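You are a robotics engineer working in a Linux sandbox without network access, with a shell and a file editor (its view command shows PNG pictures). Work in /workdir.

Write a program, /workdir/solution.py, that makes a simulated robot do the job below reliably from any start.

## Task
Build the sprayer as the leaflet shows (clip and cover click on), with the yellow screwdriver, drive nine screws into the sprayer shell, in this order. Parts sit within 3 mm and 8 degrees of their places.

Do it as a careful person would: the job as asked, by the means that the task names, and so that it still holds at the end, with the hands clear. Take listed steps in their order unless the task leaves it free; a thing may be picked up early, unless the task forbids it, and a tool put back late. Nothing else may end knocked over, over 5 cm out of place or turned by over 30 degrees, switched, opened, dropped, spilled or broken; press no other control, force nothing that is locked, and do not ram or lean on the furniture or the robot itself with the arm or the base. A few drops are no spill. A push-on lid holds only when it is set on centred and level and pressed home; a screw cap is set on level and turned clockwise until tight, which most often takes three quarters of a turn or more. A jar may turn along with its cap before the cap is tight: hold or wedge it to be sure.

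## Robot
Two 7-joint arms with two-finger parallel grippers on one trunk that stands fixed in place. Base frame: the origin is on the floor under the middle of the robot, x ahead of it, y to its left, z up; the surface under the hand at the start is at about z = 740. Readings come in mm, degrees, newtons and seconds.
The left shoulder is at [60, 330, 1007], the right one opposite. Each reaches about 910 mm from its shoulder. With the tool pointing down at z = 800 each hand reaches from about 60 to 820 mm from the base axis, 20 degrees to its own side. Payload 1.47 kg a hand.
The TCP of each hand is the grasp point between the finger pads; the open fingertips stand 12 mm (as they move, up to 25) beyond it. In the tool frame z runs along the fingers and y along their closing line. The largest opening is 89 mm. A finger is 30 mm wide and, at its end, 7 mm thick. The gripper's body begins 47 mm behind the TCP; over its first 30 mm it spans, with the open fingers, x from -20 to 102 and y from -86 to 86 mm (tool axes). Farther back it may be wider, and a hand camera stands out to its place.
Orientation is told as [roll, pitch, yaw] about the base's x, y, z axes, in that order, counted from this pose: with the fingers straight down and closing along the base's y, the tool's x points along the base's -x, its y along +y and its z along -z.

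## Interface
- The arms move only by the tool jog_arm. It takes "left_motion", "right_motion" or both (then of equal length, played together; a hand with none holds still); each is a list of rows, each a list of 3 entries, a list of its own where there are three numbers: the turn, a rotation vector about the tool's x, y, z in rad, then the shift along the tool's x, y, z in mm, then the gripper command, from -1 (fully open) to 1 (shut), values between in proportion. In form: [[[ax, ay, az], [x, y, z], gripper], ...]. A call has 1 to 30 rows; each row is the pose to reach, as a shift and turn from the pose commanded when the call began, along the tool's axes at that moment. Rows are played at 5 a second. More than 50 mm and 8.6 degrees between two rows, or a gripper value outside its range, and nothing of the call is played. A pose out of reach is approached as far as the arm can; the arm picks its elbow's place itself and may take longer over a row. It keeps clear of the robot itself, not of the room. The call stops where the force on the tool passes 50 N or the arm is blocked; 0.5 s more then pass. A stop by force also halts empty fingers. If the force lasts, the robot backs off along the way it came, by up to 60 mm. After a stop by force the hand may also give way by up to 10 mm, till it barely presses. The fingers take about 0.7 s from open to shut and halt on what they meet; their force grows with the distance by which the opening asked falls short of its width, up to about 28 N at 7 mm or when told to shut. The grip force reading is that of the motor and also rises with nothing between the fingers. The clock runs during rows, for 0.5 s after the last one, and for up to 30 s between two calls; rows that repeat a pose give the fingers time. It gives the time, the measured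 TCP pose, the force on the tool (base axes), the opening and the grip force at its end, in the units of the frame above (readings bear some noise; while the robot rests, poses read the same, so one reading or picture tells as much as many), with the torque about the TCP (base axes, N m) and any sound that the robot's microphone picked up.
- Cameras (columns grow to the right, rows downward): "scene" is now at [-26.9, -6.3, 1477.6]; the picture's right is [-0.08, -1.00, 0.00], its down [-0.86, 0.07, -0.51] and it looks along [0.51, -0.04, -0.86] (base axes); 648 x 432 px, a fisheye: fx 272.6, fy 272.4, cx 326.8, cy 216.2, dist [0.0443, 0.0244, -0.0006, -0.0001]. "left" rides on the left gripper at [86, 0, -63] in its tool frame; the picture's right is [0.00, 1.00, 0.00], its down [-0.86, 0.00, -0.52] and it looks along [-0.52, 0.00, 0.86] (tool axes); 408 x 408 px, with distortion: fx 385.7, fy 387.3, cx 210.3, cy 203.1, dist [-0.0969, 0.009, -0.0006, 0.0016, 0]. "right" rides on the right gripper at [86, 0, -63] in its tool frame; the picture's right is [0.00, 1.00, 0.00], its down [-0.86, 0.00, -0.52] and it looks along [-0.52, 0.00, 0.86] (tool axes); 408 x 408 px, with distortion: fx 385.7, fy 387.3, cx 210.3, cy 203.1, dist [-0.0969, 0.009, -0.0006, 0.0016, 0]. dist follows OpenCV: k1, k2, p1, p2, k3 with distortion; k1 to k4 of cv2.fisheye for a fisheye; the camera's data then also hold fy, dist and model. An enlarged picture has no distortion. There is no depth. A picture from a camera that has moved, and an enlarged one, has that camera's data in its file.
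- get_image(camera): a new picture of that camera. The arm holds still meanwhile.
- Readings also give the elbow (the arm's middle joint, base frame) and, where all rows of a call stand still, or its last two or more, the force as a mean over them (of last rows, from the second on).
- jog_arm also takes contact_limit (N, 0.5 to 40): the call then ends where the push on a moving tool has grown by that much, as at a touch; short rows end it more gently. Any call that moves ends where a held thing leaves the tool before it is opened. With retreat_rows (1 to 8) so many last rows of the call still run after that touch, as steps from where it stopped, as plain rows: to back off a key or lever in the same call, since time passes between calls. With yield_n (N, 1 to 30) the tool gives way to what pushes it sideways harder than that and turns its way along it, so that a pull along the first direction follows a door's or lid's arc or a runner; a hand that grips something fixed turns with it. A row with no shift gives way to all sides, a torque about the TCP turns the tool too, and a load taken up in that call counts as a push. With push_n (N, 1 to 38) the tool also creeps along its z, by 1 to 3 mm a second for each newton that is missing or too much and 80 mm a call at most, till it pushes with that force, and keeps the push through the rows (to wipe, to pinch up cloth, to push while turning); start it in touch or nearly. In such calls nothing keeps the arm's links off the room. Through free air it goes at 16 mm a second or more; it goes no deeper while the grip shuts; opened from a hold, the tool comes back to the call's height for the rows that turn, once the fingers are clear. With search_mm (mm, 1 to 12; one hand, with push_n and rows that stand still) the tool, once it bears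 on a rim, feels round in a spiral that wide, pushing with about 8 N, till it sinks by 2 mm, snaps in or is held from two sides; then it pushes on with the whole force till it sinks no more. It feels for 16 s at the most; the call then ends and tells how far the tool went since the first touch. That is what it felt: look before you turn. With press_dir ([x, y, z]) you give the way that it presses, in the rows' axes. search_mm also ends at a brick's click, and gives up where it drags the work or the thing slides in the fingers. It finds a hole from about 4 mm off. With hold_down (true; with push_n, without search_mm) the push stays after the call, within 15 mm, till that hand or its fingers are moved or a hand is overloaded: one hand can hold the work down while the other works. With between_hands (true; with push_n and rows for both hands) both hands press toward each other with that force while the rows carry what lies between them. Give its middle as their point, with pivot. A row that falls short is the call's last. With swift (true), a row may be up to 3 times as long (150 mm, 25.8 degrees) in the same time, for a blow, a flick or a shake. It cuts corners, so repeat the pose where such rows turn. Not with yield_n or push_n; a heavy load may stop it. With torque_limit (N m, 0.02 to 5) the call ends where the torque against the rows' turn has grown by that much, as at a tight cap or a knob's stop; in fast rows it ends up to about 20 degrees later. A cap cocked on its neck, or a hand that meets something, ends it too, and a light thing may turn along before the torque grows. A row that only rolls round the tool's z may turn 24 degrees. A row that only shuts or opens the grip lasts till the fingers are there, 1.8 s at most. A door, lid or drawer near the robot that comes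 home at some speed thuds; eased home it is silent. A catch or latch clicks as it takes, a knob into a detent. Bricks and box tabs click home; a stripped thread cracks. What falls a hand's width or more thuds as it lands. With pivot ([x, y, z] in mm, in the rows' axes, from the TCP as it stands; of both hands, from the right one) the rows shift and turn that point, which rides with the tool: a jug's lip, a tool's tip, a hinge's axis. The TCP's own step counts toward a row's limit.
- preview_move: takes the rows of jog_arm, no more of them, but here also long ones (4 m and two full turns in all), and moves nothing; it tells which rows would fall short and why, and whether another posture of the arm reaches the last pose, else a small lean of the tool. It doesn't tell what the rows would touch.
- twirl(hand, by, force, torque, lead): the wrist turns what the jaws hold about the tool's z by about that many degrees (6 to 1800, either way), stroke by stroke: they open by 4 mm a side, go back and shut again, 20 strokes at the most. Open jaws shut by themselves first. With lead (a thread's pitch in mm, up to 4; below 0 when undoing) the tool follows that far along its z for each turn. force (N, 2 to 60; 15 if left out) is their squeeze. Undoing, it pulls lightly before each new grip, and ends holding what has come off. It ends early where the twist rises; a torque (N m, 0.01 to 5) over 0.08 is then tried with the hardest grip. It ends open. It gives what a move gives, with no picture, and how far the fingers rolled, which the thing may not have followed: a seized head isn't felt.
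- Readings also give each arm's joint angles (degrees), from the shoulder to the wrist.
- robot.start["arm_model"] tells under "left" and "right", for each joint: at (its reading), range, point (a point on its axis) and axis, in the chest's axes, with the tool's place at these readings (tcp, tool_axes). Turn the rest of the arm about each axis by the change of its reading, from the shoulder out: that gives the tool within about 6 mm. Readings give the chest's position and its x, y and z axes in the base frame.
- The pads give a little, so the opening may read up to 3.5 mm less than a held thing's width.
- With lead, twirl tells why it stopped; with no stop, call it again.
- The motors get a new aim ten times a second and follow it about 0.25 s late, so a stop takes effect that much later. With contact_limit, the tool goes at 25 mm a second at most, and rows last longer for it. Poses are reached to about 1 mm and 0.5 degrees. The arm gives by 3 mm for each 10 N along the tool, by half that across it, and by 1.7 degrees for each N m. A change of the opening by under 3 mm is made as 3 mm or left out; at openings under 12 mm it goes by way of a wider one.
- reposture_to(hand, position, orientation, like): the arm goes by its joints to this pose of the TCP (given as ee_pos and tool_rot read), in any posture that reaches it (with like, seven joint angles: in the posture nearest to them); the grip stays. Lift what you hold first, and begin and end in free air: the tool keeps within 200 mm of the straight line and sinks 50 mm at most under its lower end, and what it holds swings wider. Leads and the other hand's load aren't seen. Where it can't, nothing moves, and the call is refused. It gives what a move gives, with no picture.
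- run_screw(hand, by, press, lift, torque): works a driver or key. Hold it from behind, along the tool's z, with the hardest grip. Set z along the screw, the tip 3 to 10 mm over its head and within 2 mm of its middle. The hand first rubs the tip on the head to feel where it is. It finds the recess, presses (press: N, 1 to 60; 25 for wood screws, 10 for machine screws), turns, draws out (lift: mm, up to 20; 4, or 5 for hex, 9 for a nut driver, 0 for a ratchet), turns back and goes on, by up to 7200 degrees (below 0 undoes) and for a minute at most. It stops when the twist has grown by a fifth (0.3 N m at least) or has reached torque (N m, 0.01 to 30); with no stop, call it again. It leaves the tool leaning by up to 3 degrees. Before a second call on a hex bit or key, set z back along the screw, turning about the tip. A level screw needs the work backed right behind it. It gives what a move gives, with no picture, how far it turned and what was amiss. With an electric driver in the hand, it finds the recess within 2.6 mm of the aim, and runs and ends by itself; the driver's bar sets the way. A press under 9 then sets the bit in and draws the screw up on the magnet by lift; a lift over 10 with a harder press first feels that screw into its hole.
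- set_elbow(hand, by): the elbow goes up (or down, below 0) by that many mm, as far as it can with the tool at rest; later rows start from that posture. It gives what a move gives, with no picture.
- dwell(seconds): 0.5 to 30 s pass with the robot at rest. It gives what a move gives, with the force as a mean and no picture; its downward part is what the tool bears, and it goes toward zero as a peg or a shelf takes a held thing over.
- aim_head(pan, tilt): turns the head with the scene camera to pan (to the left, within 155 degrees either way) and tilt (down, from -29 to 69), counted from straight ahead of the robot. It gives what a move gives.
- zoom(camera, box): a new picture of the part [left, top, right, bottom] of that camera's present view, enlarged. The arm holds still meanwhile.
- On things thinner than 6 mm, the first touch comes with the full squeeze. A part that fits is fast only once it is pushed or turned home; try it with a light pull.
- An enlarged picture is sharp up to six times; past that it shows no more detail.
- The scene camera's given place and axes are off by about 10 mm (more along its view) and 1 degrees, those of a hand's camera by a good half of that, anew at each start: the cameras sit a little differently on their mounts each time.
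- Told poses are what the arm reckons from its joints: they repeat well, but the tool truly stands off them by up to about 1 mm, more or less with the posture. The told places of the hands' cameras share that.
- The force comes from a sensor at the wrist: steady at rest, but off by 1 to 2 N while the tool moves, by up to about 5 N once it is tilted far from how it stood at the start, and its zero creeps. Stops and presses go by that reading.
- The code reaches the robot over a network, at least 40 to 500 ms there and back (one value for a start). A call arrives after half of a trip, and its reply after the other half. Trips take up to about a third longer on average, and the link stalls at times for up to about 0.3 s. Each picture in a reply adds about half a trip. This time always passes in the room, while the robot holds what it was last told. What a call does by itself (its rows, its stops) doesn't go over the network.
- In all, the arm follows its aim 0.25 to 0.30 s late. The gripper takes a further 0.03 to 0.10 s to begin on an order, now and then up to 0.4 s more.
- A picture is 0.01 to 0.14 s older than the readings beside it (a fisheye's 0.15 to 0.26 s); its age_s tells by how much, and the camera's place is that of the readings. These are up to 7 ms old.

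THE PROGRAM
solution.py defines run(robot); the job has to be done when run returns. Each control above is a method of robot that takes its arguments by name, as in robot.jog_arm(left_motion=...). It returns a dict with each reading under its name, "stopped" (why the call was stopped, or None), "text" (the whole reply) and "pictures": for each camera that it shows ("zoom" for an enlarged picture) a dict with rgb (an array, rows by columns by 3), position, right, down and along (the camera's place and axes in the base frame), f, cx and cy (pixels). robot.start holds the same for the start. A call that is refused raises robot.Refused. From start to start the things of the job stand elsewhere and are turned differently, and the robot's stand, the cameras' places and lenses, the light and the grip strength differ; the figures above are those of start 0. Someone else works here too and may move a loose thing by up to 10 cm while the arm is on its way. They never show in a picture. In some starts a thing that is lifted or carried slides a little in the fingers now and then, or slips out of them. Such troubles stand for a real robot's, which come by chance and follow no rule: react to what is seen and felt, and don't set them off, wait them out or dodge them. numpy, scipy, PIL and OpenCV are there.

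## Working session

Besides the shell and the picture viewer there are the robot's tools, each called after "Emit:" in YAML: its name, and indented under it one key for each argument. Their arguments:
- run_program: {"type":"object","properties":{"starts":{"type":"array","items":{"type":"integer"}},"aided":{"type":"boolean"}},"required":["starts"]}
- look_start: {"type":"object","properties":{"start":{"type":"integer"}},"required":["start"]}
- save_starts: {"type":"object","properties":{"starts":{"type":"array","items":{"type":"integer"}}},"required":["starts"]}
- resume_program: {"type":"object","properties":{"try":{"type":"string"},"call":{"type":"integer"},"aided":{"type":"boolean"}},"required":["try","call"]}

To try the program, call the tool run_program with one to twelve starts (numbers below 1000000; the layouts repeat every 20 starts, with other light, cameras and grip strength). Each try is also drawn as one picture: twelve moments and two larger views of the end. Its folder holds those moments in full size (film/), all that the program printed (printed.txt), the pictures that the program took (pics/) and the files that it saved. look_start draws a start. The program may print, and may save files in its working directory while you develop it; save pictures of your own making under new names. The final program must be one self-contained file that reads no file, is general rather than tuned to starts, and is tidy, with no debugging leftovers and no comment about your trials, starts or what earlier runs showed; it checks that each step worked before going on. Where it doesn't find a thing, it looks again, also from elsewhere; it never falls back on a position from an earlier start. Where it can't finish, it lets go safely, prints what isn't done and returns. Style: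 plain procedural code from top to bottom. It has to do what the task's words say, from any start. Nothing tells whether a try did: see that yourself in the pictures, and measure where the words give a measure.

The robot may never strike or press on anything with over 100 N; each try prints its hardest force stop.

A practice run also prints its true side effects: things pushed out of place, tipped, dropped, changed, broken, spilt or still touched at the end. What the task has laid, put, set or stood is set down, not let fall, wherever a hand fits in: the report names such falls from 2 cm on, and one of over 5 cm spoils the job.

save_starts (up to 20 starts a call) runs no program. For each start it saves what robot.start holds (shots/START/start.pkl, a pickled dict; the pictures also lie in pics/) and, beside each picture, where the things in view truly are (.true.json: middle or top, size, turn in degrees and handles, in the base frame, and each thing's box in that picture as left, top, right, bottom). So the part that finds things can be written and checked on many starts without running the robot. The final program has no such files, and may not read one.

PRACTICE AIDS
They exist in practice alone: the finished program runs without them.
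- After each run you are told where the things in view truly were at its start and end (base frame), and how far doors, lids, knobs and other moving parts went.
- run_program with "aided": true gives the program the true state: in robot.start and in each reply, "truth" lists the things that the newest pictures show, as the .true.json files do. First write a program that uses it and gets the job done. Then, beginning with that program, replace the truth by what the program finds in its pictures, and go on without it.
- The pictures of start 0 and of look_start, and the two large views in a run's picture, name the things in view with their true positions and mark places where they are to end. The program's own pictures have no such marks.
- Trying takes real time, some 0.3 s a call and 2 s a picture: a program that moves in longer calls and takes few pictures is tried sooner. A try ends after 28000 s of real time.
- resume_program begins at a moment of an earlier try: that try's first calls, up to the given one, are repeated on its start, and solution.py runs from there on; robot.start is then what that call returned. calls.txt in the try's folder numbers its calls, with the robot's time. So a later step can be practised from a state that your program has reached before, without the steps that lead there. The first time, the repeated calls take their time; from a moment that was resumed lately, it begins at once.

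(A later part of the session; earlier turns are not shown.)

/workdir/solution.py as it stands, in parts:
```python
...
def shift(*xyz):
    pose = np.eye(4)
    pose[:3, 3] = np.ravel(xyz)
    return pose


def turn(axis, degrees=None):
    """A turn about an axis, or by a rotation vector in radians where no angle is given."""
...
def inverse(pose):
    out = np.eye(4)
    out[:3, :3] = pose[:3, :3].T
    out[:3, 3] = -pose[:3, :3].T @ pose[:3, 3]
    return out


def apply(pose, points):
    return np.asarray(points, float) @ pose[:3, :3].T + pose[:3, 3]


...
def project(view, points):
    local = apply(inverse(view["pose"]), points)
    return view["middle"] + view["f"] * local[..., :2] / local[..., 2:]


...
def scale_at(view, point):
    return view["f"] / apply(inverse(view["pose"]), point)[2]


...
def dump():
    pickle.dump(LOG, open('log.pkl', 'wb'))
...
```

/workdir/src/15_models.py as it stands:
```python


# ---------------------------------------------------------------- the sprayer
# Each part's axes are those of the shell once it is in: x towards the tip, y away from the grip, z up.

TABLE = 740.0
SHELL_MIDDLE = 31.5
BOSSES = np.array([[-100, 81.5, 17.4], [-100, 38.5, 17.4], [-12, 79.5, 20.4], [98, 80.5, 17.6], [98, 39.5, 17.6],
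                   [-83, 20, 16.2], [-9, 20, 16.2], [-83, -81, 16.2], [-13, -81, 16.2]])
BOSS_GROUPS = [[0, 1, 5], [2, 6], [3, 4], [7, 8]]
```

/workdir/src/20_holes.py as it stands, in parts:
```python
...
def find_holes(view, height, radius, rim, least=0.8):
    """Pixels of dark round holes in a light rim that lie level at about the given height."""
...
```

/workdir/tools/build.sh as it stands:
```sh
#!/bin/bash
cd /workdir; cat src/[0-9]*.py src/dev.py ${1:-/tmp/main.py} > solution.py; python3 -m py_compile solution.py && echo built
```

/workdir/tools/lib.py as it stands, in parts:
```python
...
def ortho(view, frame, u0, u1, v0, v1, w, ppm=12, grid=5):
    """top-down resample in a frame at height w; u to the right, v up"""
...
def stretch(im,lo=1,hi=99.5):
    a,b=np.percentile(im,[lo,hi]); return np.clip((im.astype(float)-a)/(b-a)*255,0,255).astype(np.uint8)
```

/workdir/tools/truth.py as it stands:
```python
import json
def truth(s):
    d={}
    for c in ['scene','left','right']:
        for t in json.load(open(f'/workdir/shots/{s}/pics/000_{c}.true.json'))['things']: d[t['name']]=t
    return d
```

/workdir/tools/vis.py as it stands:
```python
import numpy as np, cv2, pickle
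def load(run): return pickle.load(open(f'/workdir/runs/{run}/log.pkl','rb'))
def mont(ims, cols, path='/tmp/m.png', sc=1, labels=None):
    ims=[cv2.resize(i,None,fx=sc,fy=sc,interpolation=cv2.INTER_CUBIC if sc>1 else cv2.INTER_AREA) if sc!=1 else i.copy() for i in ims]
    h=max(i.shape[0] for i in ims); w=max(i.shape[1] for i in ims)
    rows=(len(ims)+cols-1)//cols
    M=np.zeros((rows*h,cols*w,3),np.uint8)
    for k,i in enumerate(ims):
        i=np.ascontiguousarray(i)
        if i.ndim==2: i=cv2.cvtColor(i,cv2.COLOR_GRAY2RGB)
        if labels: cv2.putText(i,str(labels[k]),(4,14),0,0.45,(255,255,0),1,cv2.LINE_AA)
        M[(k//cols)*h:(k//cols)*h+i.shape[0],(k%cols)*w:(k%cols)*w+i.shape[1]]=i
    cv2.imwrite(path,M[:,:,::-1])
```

View /tmp/m.png

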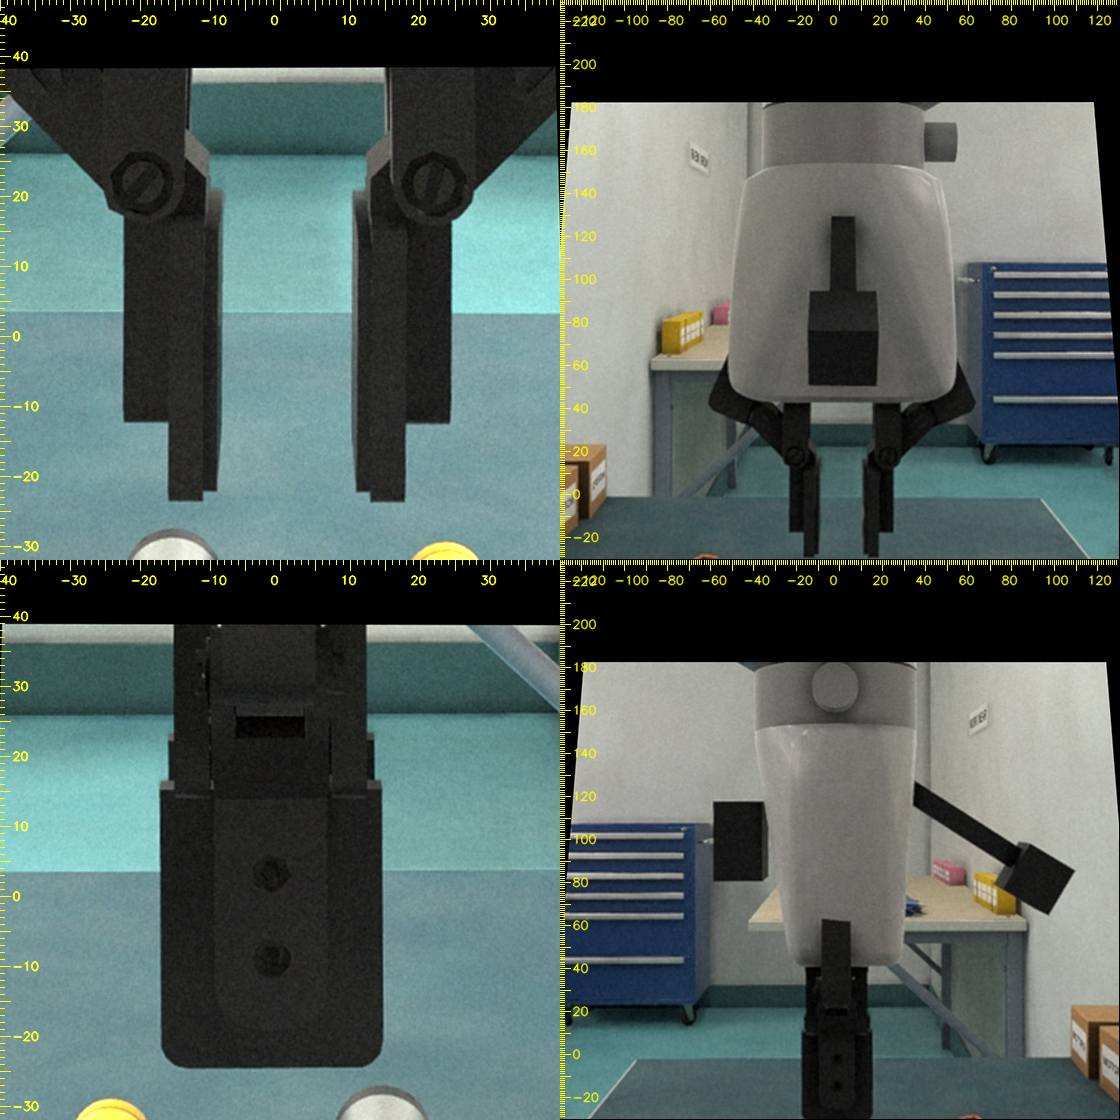

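```bash
cd /workdir
cat > src/12_solids.py <<'E'


# ---------------------------------------------------------------- convex solids

def solid(colour, corners):
    """A convex piece: its corners, its planes, and points along its edges with the two faces that meet there."""
    corners = np.array(corners, float)
    hull = ConvexHull(corners)
    rim = []
    for face, (ends, neighbours) in enumerate(zip(hull.simplices, hull.neighbors)):
        for k, other in enumerate(neighbours):
            first, second = hull.equations[[face, other], :3]
            if face < other and first @ second < 0.9999:
                a, b = corners[np.delete(ends, k)]
                length = np.linalg.norm(b - a)
                count = int(round(length / 1.5))
                rim += [[a + (b - a) * (j + 0.5) / count, (b - a) / length, first, second] for j in range(count)]
    return {"colour": colour, "corners": corners[hull.vertices], "rim": np.array(rim).reshape(-1, 4, 3),
            "planes": np.unique(hull.equations.round(4), axis=0)}


def block(colour, xs, ys, zs, bevel=0.0):
    signs = np.array([[a, b, c] for a in (-1, 1) for b in (-1, 1) for c in (-1, 1)])
    low, high = np.sort([xs, ys, zs]).T
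    return solid(colour, np.vstack([(low + high) / 2 + signs * ((high - low) / 2 - bevel * (1 - axis)) for axis in np.eye(3)]))


def lathe(colour, profile, pose=np.eye(4)):
    """A round piece about the x axis, from pairs of place and radius."""
    angles = np.linspace(0, 2 * np.pi, 32 if max(r for _, r in profile) > 5 else 12, endpoint=False)
    return solid(colour, apply(pose, [[x, r * np.cos(a), r * np.sin(a)] for x, r in profile for a in angles]))


def corners_of(pieces):
    return np.vstack([piece["corners"] for piece in pieces])


def cast(bodies, eye, rays):
    """Where rays from the eye first meet one of the (pieces, pose) bodies: multiple of the ray, colour, normal."""
    depth, colour, normal = np.full(len(rays), np.inf), np.full(len(rays), "", "U8"), np.zeros((len(rays), 3))
    for pieces, pose in bodies:
        origin, local = apply(inverse(pose), eye), rays @ pose[:3, :3]
        for piece in pieces:
            planes = piece["planes"]
            facing = local @ planes[:, :3].T + 1e-12
            reach = -(planes[:, :3] @ origin + planes[:, 3]) / facing
            entry = np.where(facing < 0, reach, -np.inf)
            near = entry.max(1)
            hit = (near < np.where(facing > 0, reach, np.inf).min(1)) & (near < depth) & (near > 0)
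            depth[hit], colour[hit] = near[hit], piece["colour"]
            normal[hit] = planes[entry[hit].argmax(1), :3] @ pose[:3, :3].T
    return depth, colour, normal
E
cat >> src/15_models.py <<'E'

ACROSS = turn(Z, 90)
SHAPES = {
    "motor": [lathe("black", [(-15.5, 12), (-10.5, 12)]), lathe("light", [(-10.5, 12), (14.7, 12), (15.5, 11.2)]),
              lathe("brass", [(15.5, 2.8), (16.5, 2.8)]), lathe("brass", [(16.5, 1), (19, 1)])],
    "head": [block("black", (-14, 8), (-13, 13), (-13, 13), 1.2), block("light", (8, 14), (-13, 13), (-13, 13), 1.0),
             solid("light", [[x, y, z] for x, y in ((-1.5, 6.5), (-1.5, -6.5), (5.5, 0)) for z in (12, 13.1)]),
             block("light", (-9.5, -1.5), (-2.2, 2.2), (12, 13.1))],
    "clip": [block("orange", (-6, 6), (-16, 16), (6, 8.5), 0.6), block("orange", (-6, 6), (-16, -13), (-8.5, 6)),
             block("orange", (-6, 6), (13, 16), (-8.5, 6))],
    "filter": [lathe("yellow", [(-15, 9.3), (-14.3, 10), (14.3, 10), (15, 9.3)]), lathe("light", [(-18, 2), (18, 2)])],
    "green": [block("green", (-17, 17), (-0.8, 0.8), (-15, 15)), block("light", (4, 10), (-4.8, -0.8), (-10, -4), 0.3),
              block("black", (-8, 2), (-2.3, -0.8), (-7, 0))],
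    "jet": [lathe("brass", [(-11, 6.2), (-10.2, 7), (10.2, 7), (11, 6.2)]), lathe("brass", [(11, 3), (30, 3), (33, 1.8)])],
    "lamp": [block("blue", (-0.8, 0.8), (-16, 16), (3, 13)), block("blue", (-0.8, 0.8), (-16, -4.2), (-13, 3)),
             block("blue", (-0.8, 0.8), (4.2, 16), (-13, 3))]
            + [block("light", (0.8, 1.8), (y - 2, y + 2), (z - 2, z + 2))
               for y, z in ((-4, 8), (4, 8), (-9.5, 1.5), (9.5, 1.5), (-8.5, -7), (8.5, -7))],
    "black": [block("black", (-8, 8), (-2.3, 2.3), (-14, 13.7), 0.5), block("light", (-2.8, 2.8), (-2.5, 2.5), (-3, 14))],
    "red": [block("red", (-8, 8), (-2.3, 2.3), (-14, 13.7), 0.5), block("light", (-2.8, 2.8), (-2.5, 2.5), (-3, 14))],
    "cell": [lathe("purple", [(-32.5, 8.3), (-31.8, 9), (22.5, 9)], ACROSS), lathe("light", [(22.5, 9), (31.8, 9), (32.5, 8.3)], ACROSS)],
    "switch": [block("teal", (-10, 10), (-3, 3), (-10.5, 8.5), 0.4), block("light", (-3, 3), (-1.8, 1.8), (8.5, 10.5), 0.3)],
    "driver": [lathe("yellow", [(-91, 15), (-89, 17), (-77, 17)]), lathe("black", [(-77, 17), (-11, 17)]),
               lathe("yellow", [(-11, 17), (38, 17), (53, 9)]), lathe("light", [(53, 6), (62, 3)]), lathe("light", [(62, 2.2), (91, 2.2)])],
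}
E
cat > src/40_fit.py <<'E'


# ---------------------------------------------------------------- fitting a model to pictures

HUES = {"red": (0, 12), "orange": (26, 8), "brass": (41, 9), "yellow": (48, 9), "green": (138, 20), "teal": (167, 11),
        "table": (192, 14), "blue": (228, 16), "purple": (260, 16)}


def ramp(values, zero, one):
    return np.clip((values - zero) / (one - zero), 0, 1)


def likeness(rgb, colour):
    """How much each pixel looks like a colour, from 0 to 1."""
    hue, saturation, value = cv2.split(cv2.cvtColor(rgb / np.float32(255), cv2.COLOR_RGB2HSV))
    if colour == "light":
        return ramp(value, 0.27, 0.4) * ramp(saturation, 0.3, 0.18)
    if colour == "black":
        return np.maximum(ramp(value, 0.2, 0.13) * ramp(saturation, 0.7, 0.5), ramp(value, 0.42, 0.3) * ramp(saturation, 0.25, 0.15))
    middle, width = HUES[colour]
    vivid = ramp(saturation, 0.12, 0.22) if colour == "table" else ramp(saturation, 0.3, 0.45)
    return ramp(np.abs((hue - middle + 180) % 360 - 180), 1.5 * width, 0.8 * width) * vivid * ramp(value, 0.04, 0.1)


def tip_reach(opening):
    """How far the fingertips stand beyond the TCP."""
    return np.interp(opening, [0, 10, 22, 36, 53, 71, 89], [24.4, 25.1, 25.5, 24.6, 22.6, 18.4, 12.5])


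FINGER = [block("finger", (-15.6, 15.6), (-0.3, 7.5), (-40, 0.6)), block("finger", (-15, 15), (0, 16), (-70, -10.5))]


def fingers_in(view):
    """The fingers of both hands as they stood for a view, if they were near enough to matter."""
    return [(FINGER, pose @ turn(Z, half) @ shift(0, opening / 2, tip_reach(opening)))
            for pose, opening in view["hands"].values() for half in (0, 180) if view["camera"] != "scene"]


def outline(pieces, pose, view, others):
    """Points on a model's edges that a view shows, the way across each edge, and the colours on its two sides."""
    eye = view["pose"][:3, 3]
    point, along, first, second = (np.vstack([piece["rim"] for piece in pieces]) @ pose[:3, :3].T).transpose(1, 0, 2)
    ray = point + pose[:3, 3] - eye
    front = np.array([(ray * first).sum(1) < 0, (ray * second).sum(1) < 0])
    across = np.cross(ray / np.linalg.norm(ray, axis=1, keepdims=True), along)
    length = np.linalg.norm(across, axis=1)
    keep = ((front[0] != front[1]) | front[0] & ((first * second).sum(1) < 0.45)) & (length > 0.3)
    ray, across, out = ray[keep], across[keep] / length[keep, None], (first + second)[keep]
    rays = np.vstack([ray + 0.03 * out, ray - 0.35 * across, ray + 0.35 * across])
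    depth, colour, normal = (np.array(np.split(a, 3)) for a in cast([(pieces, pose)] + others, eye, rays))
    step = (colour[1] != colour[2]) | ((normal[1] * normal[2]).sum(1) < 0.5)
    pixel = project(view, eye + ray)
    inside = ((pixel > 4) & (pixel < np.array(view["rgb"].shape[1::-1]) - 5)).all(1)
    keep = ((depth[0] - 1) * np.linalg.norm(ray, axis=1) > -0.3) & step & inside
    return eye + ray[keep], across[keep], colour[1:, keep]


def edge_offsets(view, points, across, colours, reach):
    """How far across, in mm, the picture's best edge lies from each point, and how well it suits."""
    scale = scale_at(view, points.mean(0))
    pace = max(1 / scale, reach / 12)
    count = int(np.ceil(reach / pace)) + 3
    offsets = np.arange(-count, count + 1) * pace
    pixels = project(view, points[:, None] + offsets[:, None] * across[:, None]).astype(np.float32)
    smooth = cv2.GaussianBlur(view["rgb"].astype(np.float32), (0, 0), max(0.8, 0.6 * pace * scale))
    profile = cv2.remap(smooth, pixels[..., 0], pixels[..., 1], cv2.INTER_LINEAR, borderMode=cv2.BORDER_REPLICATE)
    slope = np.linalg.norm(profile[:, 3:-1] - profile[:, 1:-3], axis=2)
    change = np.zeros_like(slope)
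    for colour in set(colours.ravel()) - {"", "finger"}:
        like = likeness(profile, colour)
        change += (like[:, :-4] - like[:, 4:]) * ((colours[0] == colour) * 1 - (colours[1] == colour))[:, None]
    suit = slope / (slope + 18) * np.clip(0.45 + 0.8 * change, 0.1, 1)
    peak = (slope[:, 1:-1] >= slope[:, :-2]) & (slope[:, 1:-1] >= slope[:, 2:])
    best = (suit[:, 1:-1] * peak * np.exp(-(offsets[3:-3] / reach) ** 2)).argmax(1) + 1
    rows = np.arange(len(best))
    before, top, after = (slope[rows, best + k] for k in (-1, 0, 1))
    fine = np.clip(0.5 * (after - before) / np.maximum(2 * top - before - after, 1e-3), -0.5, 0.5)
    return offsets[best + 2] + fine * pace, suit[rows, best] * peak[rows, best - 1]


def refine(pieces, pose, views, freedom, others=(), reaches=(3, 2, 1.4, 1, 0.7, 0.7), axes=np.eye(4)):
    """Draws a model's edges onto those of the views. The freedom gives degrees and mm along the given axes.

    Returns the pose and the share of the edges that the pictures bear out.
    """
    spread = np.concatenate([np.radians(freedom[:3]), freedom[3:]])
    frame = axes[:3, :3]
    start, values, share = pose, np.zeros(6), 0.0
    for reach in reaches:
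        rows, found = [], []
        for view in views:
            points, across, colours = outline(pieces, pose, view, list(others) + fingers_in(view))
            if len(points) > 3:
                rows.append(np.hstack([np.cross(points - pose[:3, 3], across) @ frame, across @ frame]) * spread)
                found.append(edge_offsets(view, points, across, colours, reach))
        if not rows:
            return pose, 0.0
        rows, (offset, suit) = np.vstack(rows), np.hstack(found)
        step = np.zeros(6)
        for _ in range(4):
            weight = 4 * suit / (1 + ((offset - rows @ step) / (0.3 * reach)) ** 2)
            step = np.linalg.solve(rows.T * weight @ rows + np.eye(6), rows.T * weight @ offset - values)
        values += step
        pose = shift(start[:3, 3] + frame @ (values * spread)[3:]) @ turn(frame @ (values * spread)[:3]) @ shift(-start[:3, 3]) @ start
        share = np.mean((np.abs(offset - rows @ step) < 0.6 * reach) * ramp(suit, 0.08, 0.2))
    return pose, share
E
cat >> tools/lib.py <<'E'
def overlay(view,pieces,pose,k=2,others=(),img=None):
    im=cv2.resize(view['rgb'],None,fx=k,fy=k,interpolation=cv2.INTER_CUBIC) if img is None else img
    p,a,c=outline(pieces,pose,view,list(others)+fingers_in(view))
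    for q in project(view,p): cv2.circle(im,tuple(int(round(x*16)) for x in (q+.5)*k-.5),14,(255,0,255),-1,cv2.LINE_AA,4)
    return im
def around(view,im,point,field,k=2,size=300):
    q=(project(view,point)+.5)*k; h=field*scale_at(view,point)*k/2
    M=np.array([[size/(2*h),0,size/2-q[0]*size/(2*h)],[0,size/(2*h),size/2-q[1]*size/(2*h)]])
    return cv2.warpAffine(im,M,(size,size),flags=cv2.INTER_LINEAR)
def ypr(p): return Rotation.from_matrix(p[:3,:3]).as_euler('ZYX',degrees=True)
NAMES={'motor':'pump motor','head':'pump head','clip':'orange motor clip','filter':'line filter','green':'green circuit board','jet':'brass jet','lamp':'blue lamp board','black':'black contact','red':'red contact','cell':'sprayer cell','switch':'teal micro switch','driver':'yellow screwdriver','cover':'sprayer cover'}
E
cat > /tmp/a.py <<'E'
exec(open('/workdir/tools/lib.py').read())
from truth import truth
import time
L=load('011_start0'); T=truth(0); ims=[]; P={}
for n in ['motor','head','clip','filter','green','jet','lamp','black','red','cell','switch','driver']:
    t=T[NAMES[n]]; V=[v for v in L if v['tag'].startswith(NAMES[n])]
    yaw={'head':29,'switch':58,'clip':131,'driver':-75}.get(n,-96)
    c=[shift(t['centre'])@turn(Z,yaw)]
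    if n=='jet': c=[c[0]@shift(-11,0,0)]
    if n=='clip': c=[shift(t['centre'])@turn(Z,a)@turn(Y,90) for a in (131,-49,41,-139)]
    if n=='driver': c=[shift(t['centre'])@turn(Z,a) for a in (-75,105,15,195)]
    t0=time.time()
    p,s=max((refine(SHAPES[n],x,V,np.array([5,5,10,5,5,3.])) for x in c),key=lambda r:r[1]); P[n]=p
    print(n,p[:3,3],ypr(p),round(s,2),t['centre'],round(time.time()-t0,2))
    if n!='driver': ims+=[around(v,overlay(v,SHAPES[n],p),p[:3,3],max(t['size'])*1.35,size=330) for v in ((V[1],V[2]) if n not in('green','lamp','red','black') else (V[1] if n=='green' else V[2],V[0] if n!='green' else V[-1]))]
    else: ims+=[overlay(v,SHAPES[n],p)[::2,::2][40:370,40:370] for v in V[:2]]
pickle.dump(P,open('/tmp/P.pkl','wb'))
mont(ims[:12],4); mont(ims[12:],4,'/tmp/m2.png')
E
python3 /tmp/a.py
```

```text
motor [627.7  225.26 759.13] [-96.39   2.55  -0.56] 0.71 [628.0, 226.0, 760.0] 0.15
head [516.13 356.81 752.56] [28.8  -1.68 -1.15] 0.72 [517.0, 357.0, 753.0] 0.12
clip [372.3  224.38 745.66] [-92.43  89.55 136.78] 0.83 [373.0, 224.0, 746.0] 0.43
filter [561.14 233.51 757.54] [-96.32   0.03   2.  ] 0.81 [562.0, 233.0, 758.0] 0.1
green [614.26  91.11 762.72] [-96.12  -0.01   0.51] 0.9 [612.0, 91.0, 763.0] 0.1
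jet [555.22 173.58 754.68] [-96.31   0.32  -0.61] 0.85 [554.0, 162.0, 755.0] 0.09
lamp [547.21  93.99 760.74] [-96.15  -0.25   0.17] 0.85 [547.0, 94.0, 761.0] 0.17
black [459.18 197.28 761.44] [-95.37  -0.25   0.35] 0.85 [459.0, 197.0, 762.0] 0.08
red [508.93 192.04 761.9 ] [-95.73  -0.32  -0.54] 0.75 [509.0, 192.0, 762.0] 0.09
cell [488.69 250.9  756.65] [-96.     2.66   0.03] 0.68 [489.0, 250.0, 757.0] 0.12
switch [400.31 -25.2  751.55] [57.32 -0.65  1.09] 0.87 [400.0, -25.0, 750.0] 0.09
driver [ 700.95 -345.35  757.94] [15.33  0.13  5.51] 0.52 [699.0, -346.0, 757.0] 0.84
```

View /tmp/m.png

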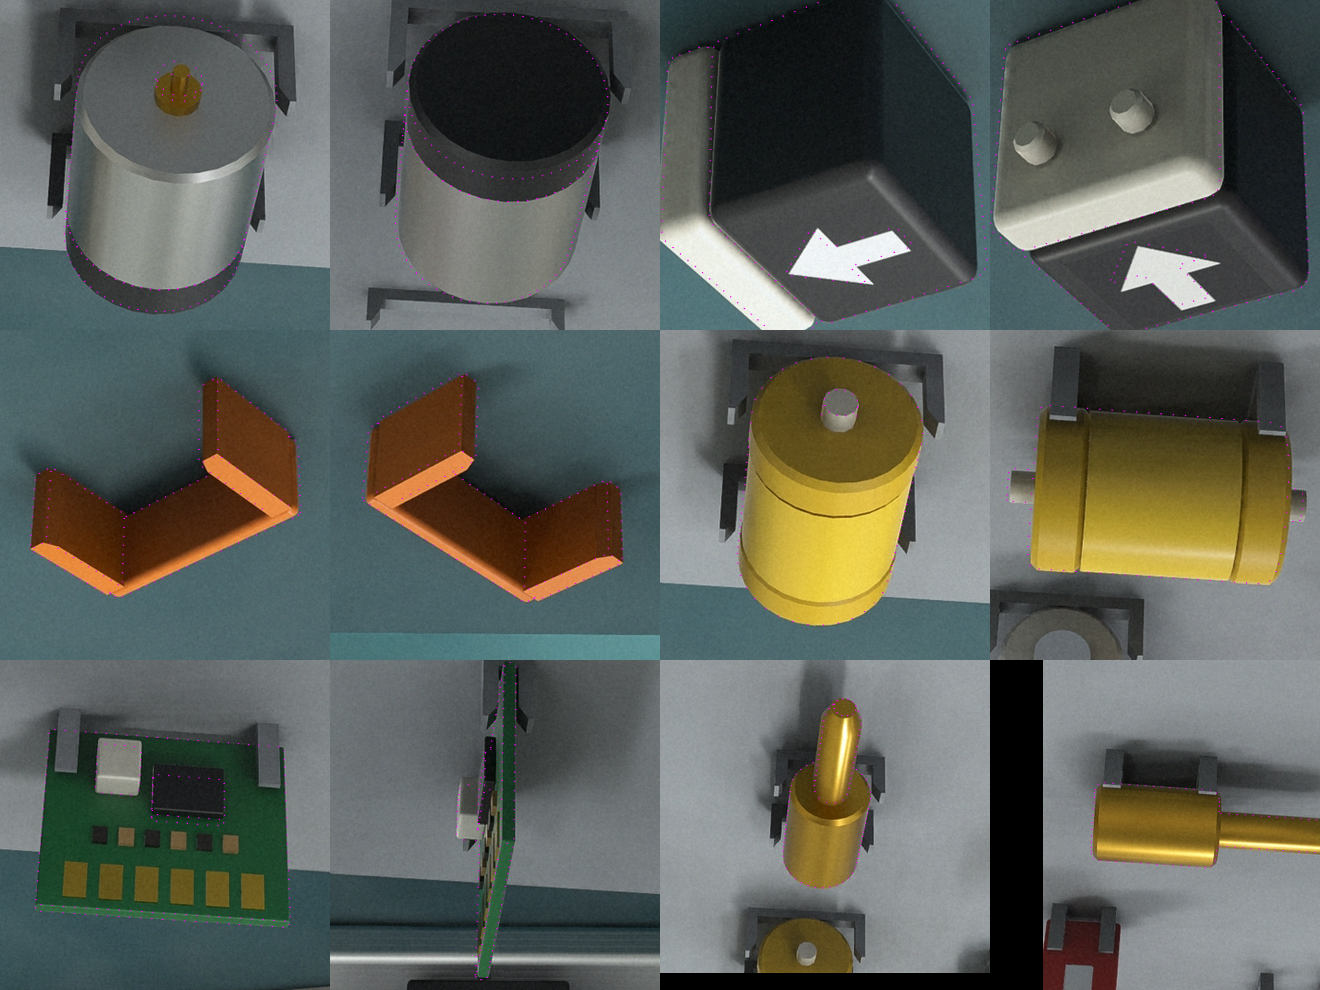

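View /tmp/m2.png

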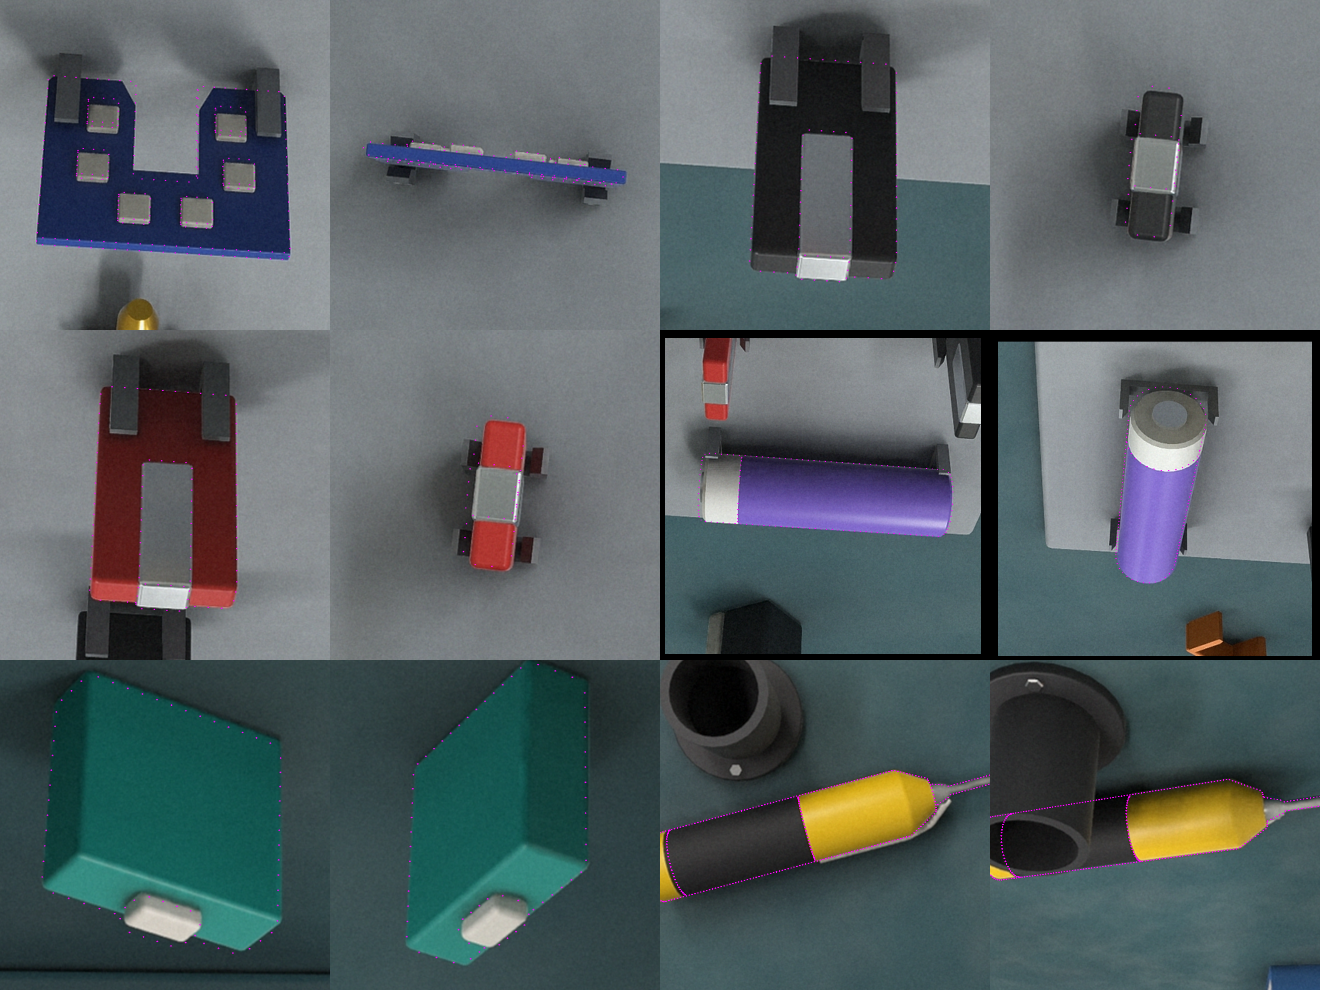

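```bash
cd /workdir; cat > /tmp/a.py <<'E'
exec(open('/workdir/tools/lib.py').read())
L=load('011_start0'); P=pickle.load(open('/tmp/P.pkl','rb'))
def lamp(t=.8,s=4.2,h=3,y1=4,z1=8,y2=9.5,z2=1.5,y3=8.5,z3=-7,lt=1.0):
    return [block("blue", (-t, t), (-16, 16), (h, 13)), block("blue", (-t, t), (-16, -s), (-13, h)), block("blue", (-t, t), (s, 16), (-13, h))]+[block("light", (t, t+lt), (y - 2, y + 2), (z - 2, z + 2)) for y, z in ((-y1, z1), (y1, z1), (-y2, z2), (y2, z2), (-y3, z3), (y3, z3))]
def contact(c): return lambda t=2.3,top=13.7,w=2.8,lo=-3,b=.5,st=.2:[block(c, (-8, 8), (-t, t), (-14, top), b), block("light", (-w, w), (-t-st, t+st), (lo, top+st))]
F={'motor':lambda c=-10.5,ch=.8,e=15.5,r=12,b=1.0,s=3.5,br=2.8:[lathe("black", [(-15.5, 12), (c, 12)]), lathe("light", [(c, r), (e-ch, r), (e, r-ch)]),lathe("brass", [(e, br), (e+b, br)]), lathe("brass", [(e+b, 1), (e+s, 1)])],
'head':lambda m=8,b1=1.2,b2=1.0,w=13,w2=13,a0=-9.5,a1=-1.5,a2=5.5,aw=6.5,sw=2.2:[block("black", (-14, m), (-w, w), (-w, w), b1), block("light", (m, 14), (-w2, w2), (-w2, w2), b2), solid("light", [[x, y, z] for x, y in ((a1, aw), (a1, -aw), (a2, 0)) for z in (12, w+.1)]), block("light", (a0, a1), (-sw, sw), (12, w+.1))],
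'clip':lambda m=6,i=13,o=16,b=.6,e=-8.5,ch=1.0:[block("orange", (-6, 6), (-16, 16), (m, 8.5), b)]+[solid('orange',[[x,s*y,z] for x in (-6,6) for y,z in ((i,m),(o,m),(o,e),(i+ch,e),(i,e+ch*1.5))]) for s in (-1,1)],
'filter':lambda e=15,ch=.7,r=10,n=18,nr=2:[lathe("yellow", [(-e, r-ch), (ch-e, r), (e-ch, r), (e, r-ch)]), lathe("light", [(-n, nr), (n, nr)])],
'green':lambda t=.8,a=4,b=10,d=4.8,c=-10,e=-4,f=-8,g=2,h=2.3,i=-7,j=0:[block("green", (-17, 17), (-t, t), (-15, 15)), block("light", (a, b), (-d, -t), (c, e), 0.3), block("black", (f, g), (-h, -t), (i, j))],
'jet':lambda e=11,ch=.8,r=7,n=3,k=30,tp=33,tr=1.8:[lathe("brass", [(-11, r-ch), (ch-11, r), (e-ch, r), (e, r-ch)]), lathe("brass", [(e, n), (k, n), (tp, tr)])],
'lamp':lamp,'red':contact('red'),'black':contact('black'),
'cell':lambda m=22.5,ch=.7,r=9,e=32.5:[lathe("purple", [(-e, r-ch), (ch-e, r), (m, r)], ACROSS), lathe("light", [(m, r), (e-ch, r), (e, r-ch)], ACROSS)],
'switch':lambda t=8.5,b=.4,w=3,l=10,bl=3,bw=1.8,bh=2:[block("teal", (-l, l), (-w, w), (-10.5, t), b), block("light", (-bl, bl), (-bw, bw), (t, t+bh), 0.3)],
'driver':lambda a=-77,b=-11,c=38,d=53,r=9,e=62,n=2.2,t=91,r2=6,r0=17:[lathe("yellow", [(-91, 15), (-89, r0), (a, r0)]), lathe("black", [(a, 17), (b, 17)]), lathe("yellow", [(b, r0), (c, r0), (d, r)]), lathe("light", [(d, r2), (e, 3)]), lathe("light", [(e, n), (t, n)])]}
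import inspect,sys
def score(pc,poses,V):
    tot=0;n=0;out=[]
    for p,v in zip(poses,V):
        p,_=refine(pc,p,[v],np.array([.2,.2,.2,.3,.3,.3]),reaches=(0.8,)); 
        pt,ac,co=outline(pc,p,v,[]); o,s=edge_offsets(v,pt,ac,co,0.9); tot+=(np.sqrt(s)*np.exp(-(o/0.35)**2)).sum(); n+=len(o)
    return tot/n
for n in sys.argv[1:]:
    f=F[n]; V=[v for v in L if v['tag'].startswith(NAMES[n])]
    a={k:p.default for k,p in inspect.signature(f).parameters.items()}; p=P[n]
    for steps in ((-1.5,-.75,.75,1.5),(-.4,.4),(-.2,.2)):
        p,sh=refine(f(**a),p,V,np.array([2,2,2,2,2,2.]),reaches=(1.5,1,.7)); best=score(f(**a),[p]*len(V),V)
        for k in a:
            k0=a[k]
            for d in steps:
                try: s=score(f(**dict(a,**{k:k0+d})),[p]*len(V),V)
                except Exception: continue
                if s>best+0.002: best=s; a[k]=k0+d
    print(n,{k:round(v,1) for k,v in a.items()},round(best,2),round(sh,2),p[:3,3],ypr(p),flush=True)
E
(OMP_NUM_THREADS=1 python3 /tmp/a.py motor head clip filter green jet & OMP_NUM_THREADS=1 python3 /tmp/a.py lamp red black cell switch driver; wait) 2>&1
```

```text
motor {'c': -9.3, 'ch': 1.7, 'e': 14.6, 'r': 12, 'b': 1.4, 's': 5.0, 'br': 2.8} 0.58 0.84 [627.77 225.8  759.68] [-96.45  -0.58  -0.96]
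lamp {'t': 0.8, 's': 4.4, 'h': 1.5, 'y1': 4, 'z1': 8, 'y2': 9.5, 'z2': 1.9, 'y3': 8.5, 'z3': -6.0, 'lt': 1.0} 0.64 0.89 [547.21  93.99 760.76] [-96.16  -0.26   0.15]
head {'m': 7.0, 'b1': 1.6, 'b2': 1.4, 'w': 13, 'w2': 13, 'a0': -10.2, 'a1': -3.4, 'a2': 4.0, 'aw': 6.4, 'sw': 2.2} 0.73 0.94 [516.49 356.91 752.92] [28.73 -0.53 -0.44]
red {'t': 1.9, 'top': 13.7, 'w': 2.8, 'lo': -1.7, 'b': 0.5, 'st': 0.2} 0.61 0.8 [508.95 192.04 761.97] [-98.13  -0.48  -0.05]
black {'t': 2.3, 'top': 13.7, 'w': 2.8, 'lo': -2.6, 'b': 0.7, 'st': 0.2} 0.61 0.87 [459.18 197.28 761.47] [-95.32  -0.26   0.35]
clip {'m': 6, 'i': 12.6, 'o': 15.8, 'b': 0.6, 'e': -8.3, 'ch': 1.0} 0.73 0.91 [372.34 224.29 745.74] [-69.83  89.49 159.48]
cell {'m': 22.7, 'ch': 1.2, 'r': 9, 'e': 32.1} 0.68 0.79 [488.43 250.95 756.75] [-95.92   3.23  -0.36]
filter {'e': 15, 'ch': 0.7, 'r': 9.8, 'n': 18, 'nr': 2} 0.67 0.8 [561.14 233.48 757.57] [-96.59   0.3    1.17]
switch {'t': 8.9, 'b': 0.4, 'w': 3.2, 'l': 10, 'bl': 3, 'bw': 1.6, 'bh': 1.8} 0.71 0.89 [400.29 -25.17 751.48] [57.43 -0.49  0.86]
green {'t': 0.8, 'a': 4, 'b': 10, 'd': 5.0, 'c': -10.8, 'e': -4, 'f': -8, 'g': 2, 'h': 2.5, 'i': -8.9, 'j': -0.9} 0.61 0.93 [614.27  91.11 762.69] [-96.11  -0.02   0.53]
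jet {'e': 10.8, 'ch': 0.8, 'r': 7, 'n': 3.2, 'k': 30.4, 'tp': 33, 'tr': 1.8} 0.65 0.91 [555.22 173.6  754.67] [-96.18   0.26  -1.02]
driver {'a': -78.9, 'b': -11, 'c': 38.8, 'd': 53, 'r': 8.2, 'e': 62, 'n': 1.1, 't': 91, 'r2': 6, 'r0': 17} 0.51 0.57 [ 701.06 -345.22  757.89] [15.4  -0.09  2.1 ]
```

```bash
cd /workdir; cat > /tmp/a.py <<'E'
exec(open('/workdir/tools/lib.py').read())
L=load('011_start0'); P=pickle.load(open('/tmp/P.pkl','rb'))
v=[v for v in L if v['tag'].startswith('pump motor')][0]
F=shift(627.77,225.8,759.68)@turn(Z,-96.4)
a=stretch(ortho(v,F,-22,22,-16,16,0,14))
v=[v for v in L if v['tag'].startswith('yellow')][0]
F=shift(701.06,-345.22,757.89)@turn(Z,15.4)
b=stretch(ortho(v,F,-100,100,-30,30,0,5,5))
V=[v for v in L if v['tag'].startswith('sprayer cover')]
for v in V:
    h=find_holes(v,760,2.5,5,0.6); print(len(h))
C=shift(447,-427,753.5)@turn(Z,-128)
c=stretch(ortho(V[0],C,-120,120,-100,100,0,3,10))
M=np.zeros((760,1340,3),np.uint8); M[:448,:616]=a; M[460:,:1000]=b; M[:460,620:]=c[:460]
mont([M],1)
E
python3 /tmp/a.py
```

```text
7
11
22
10
```

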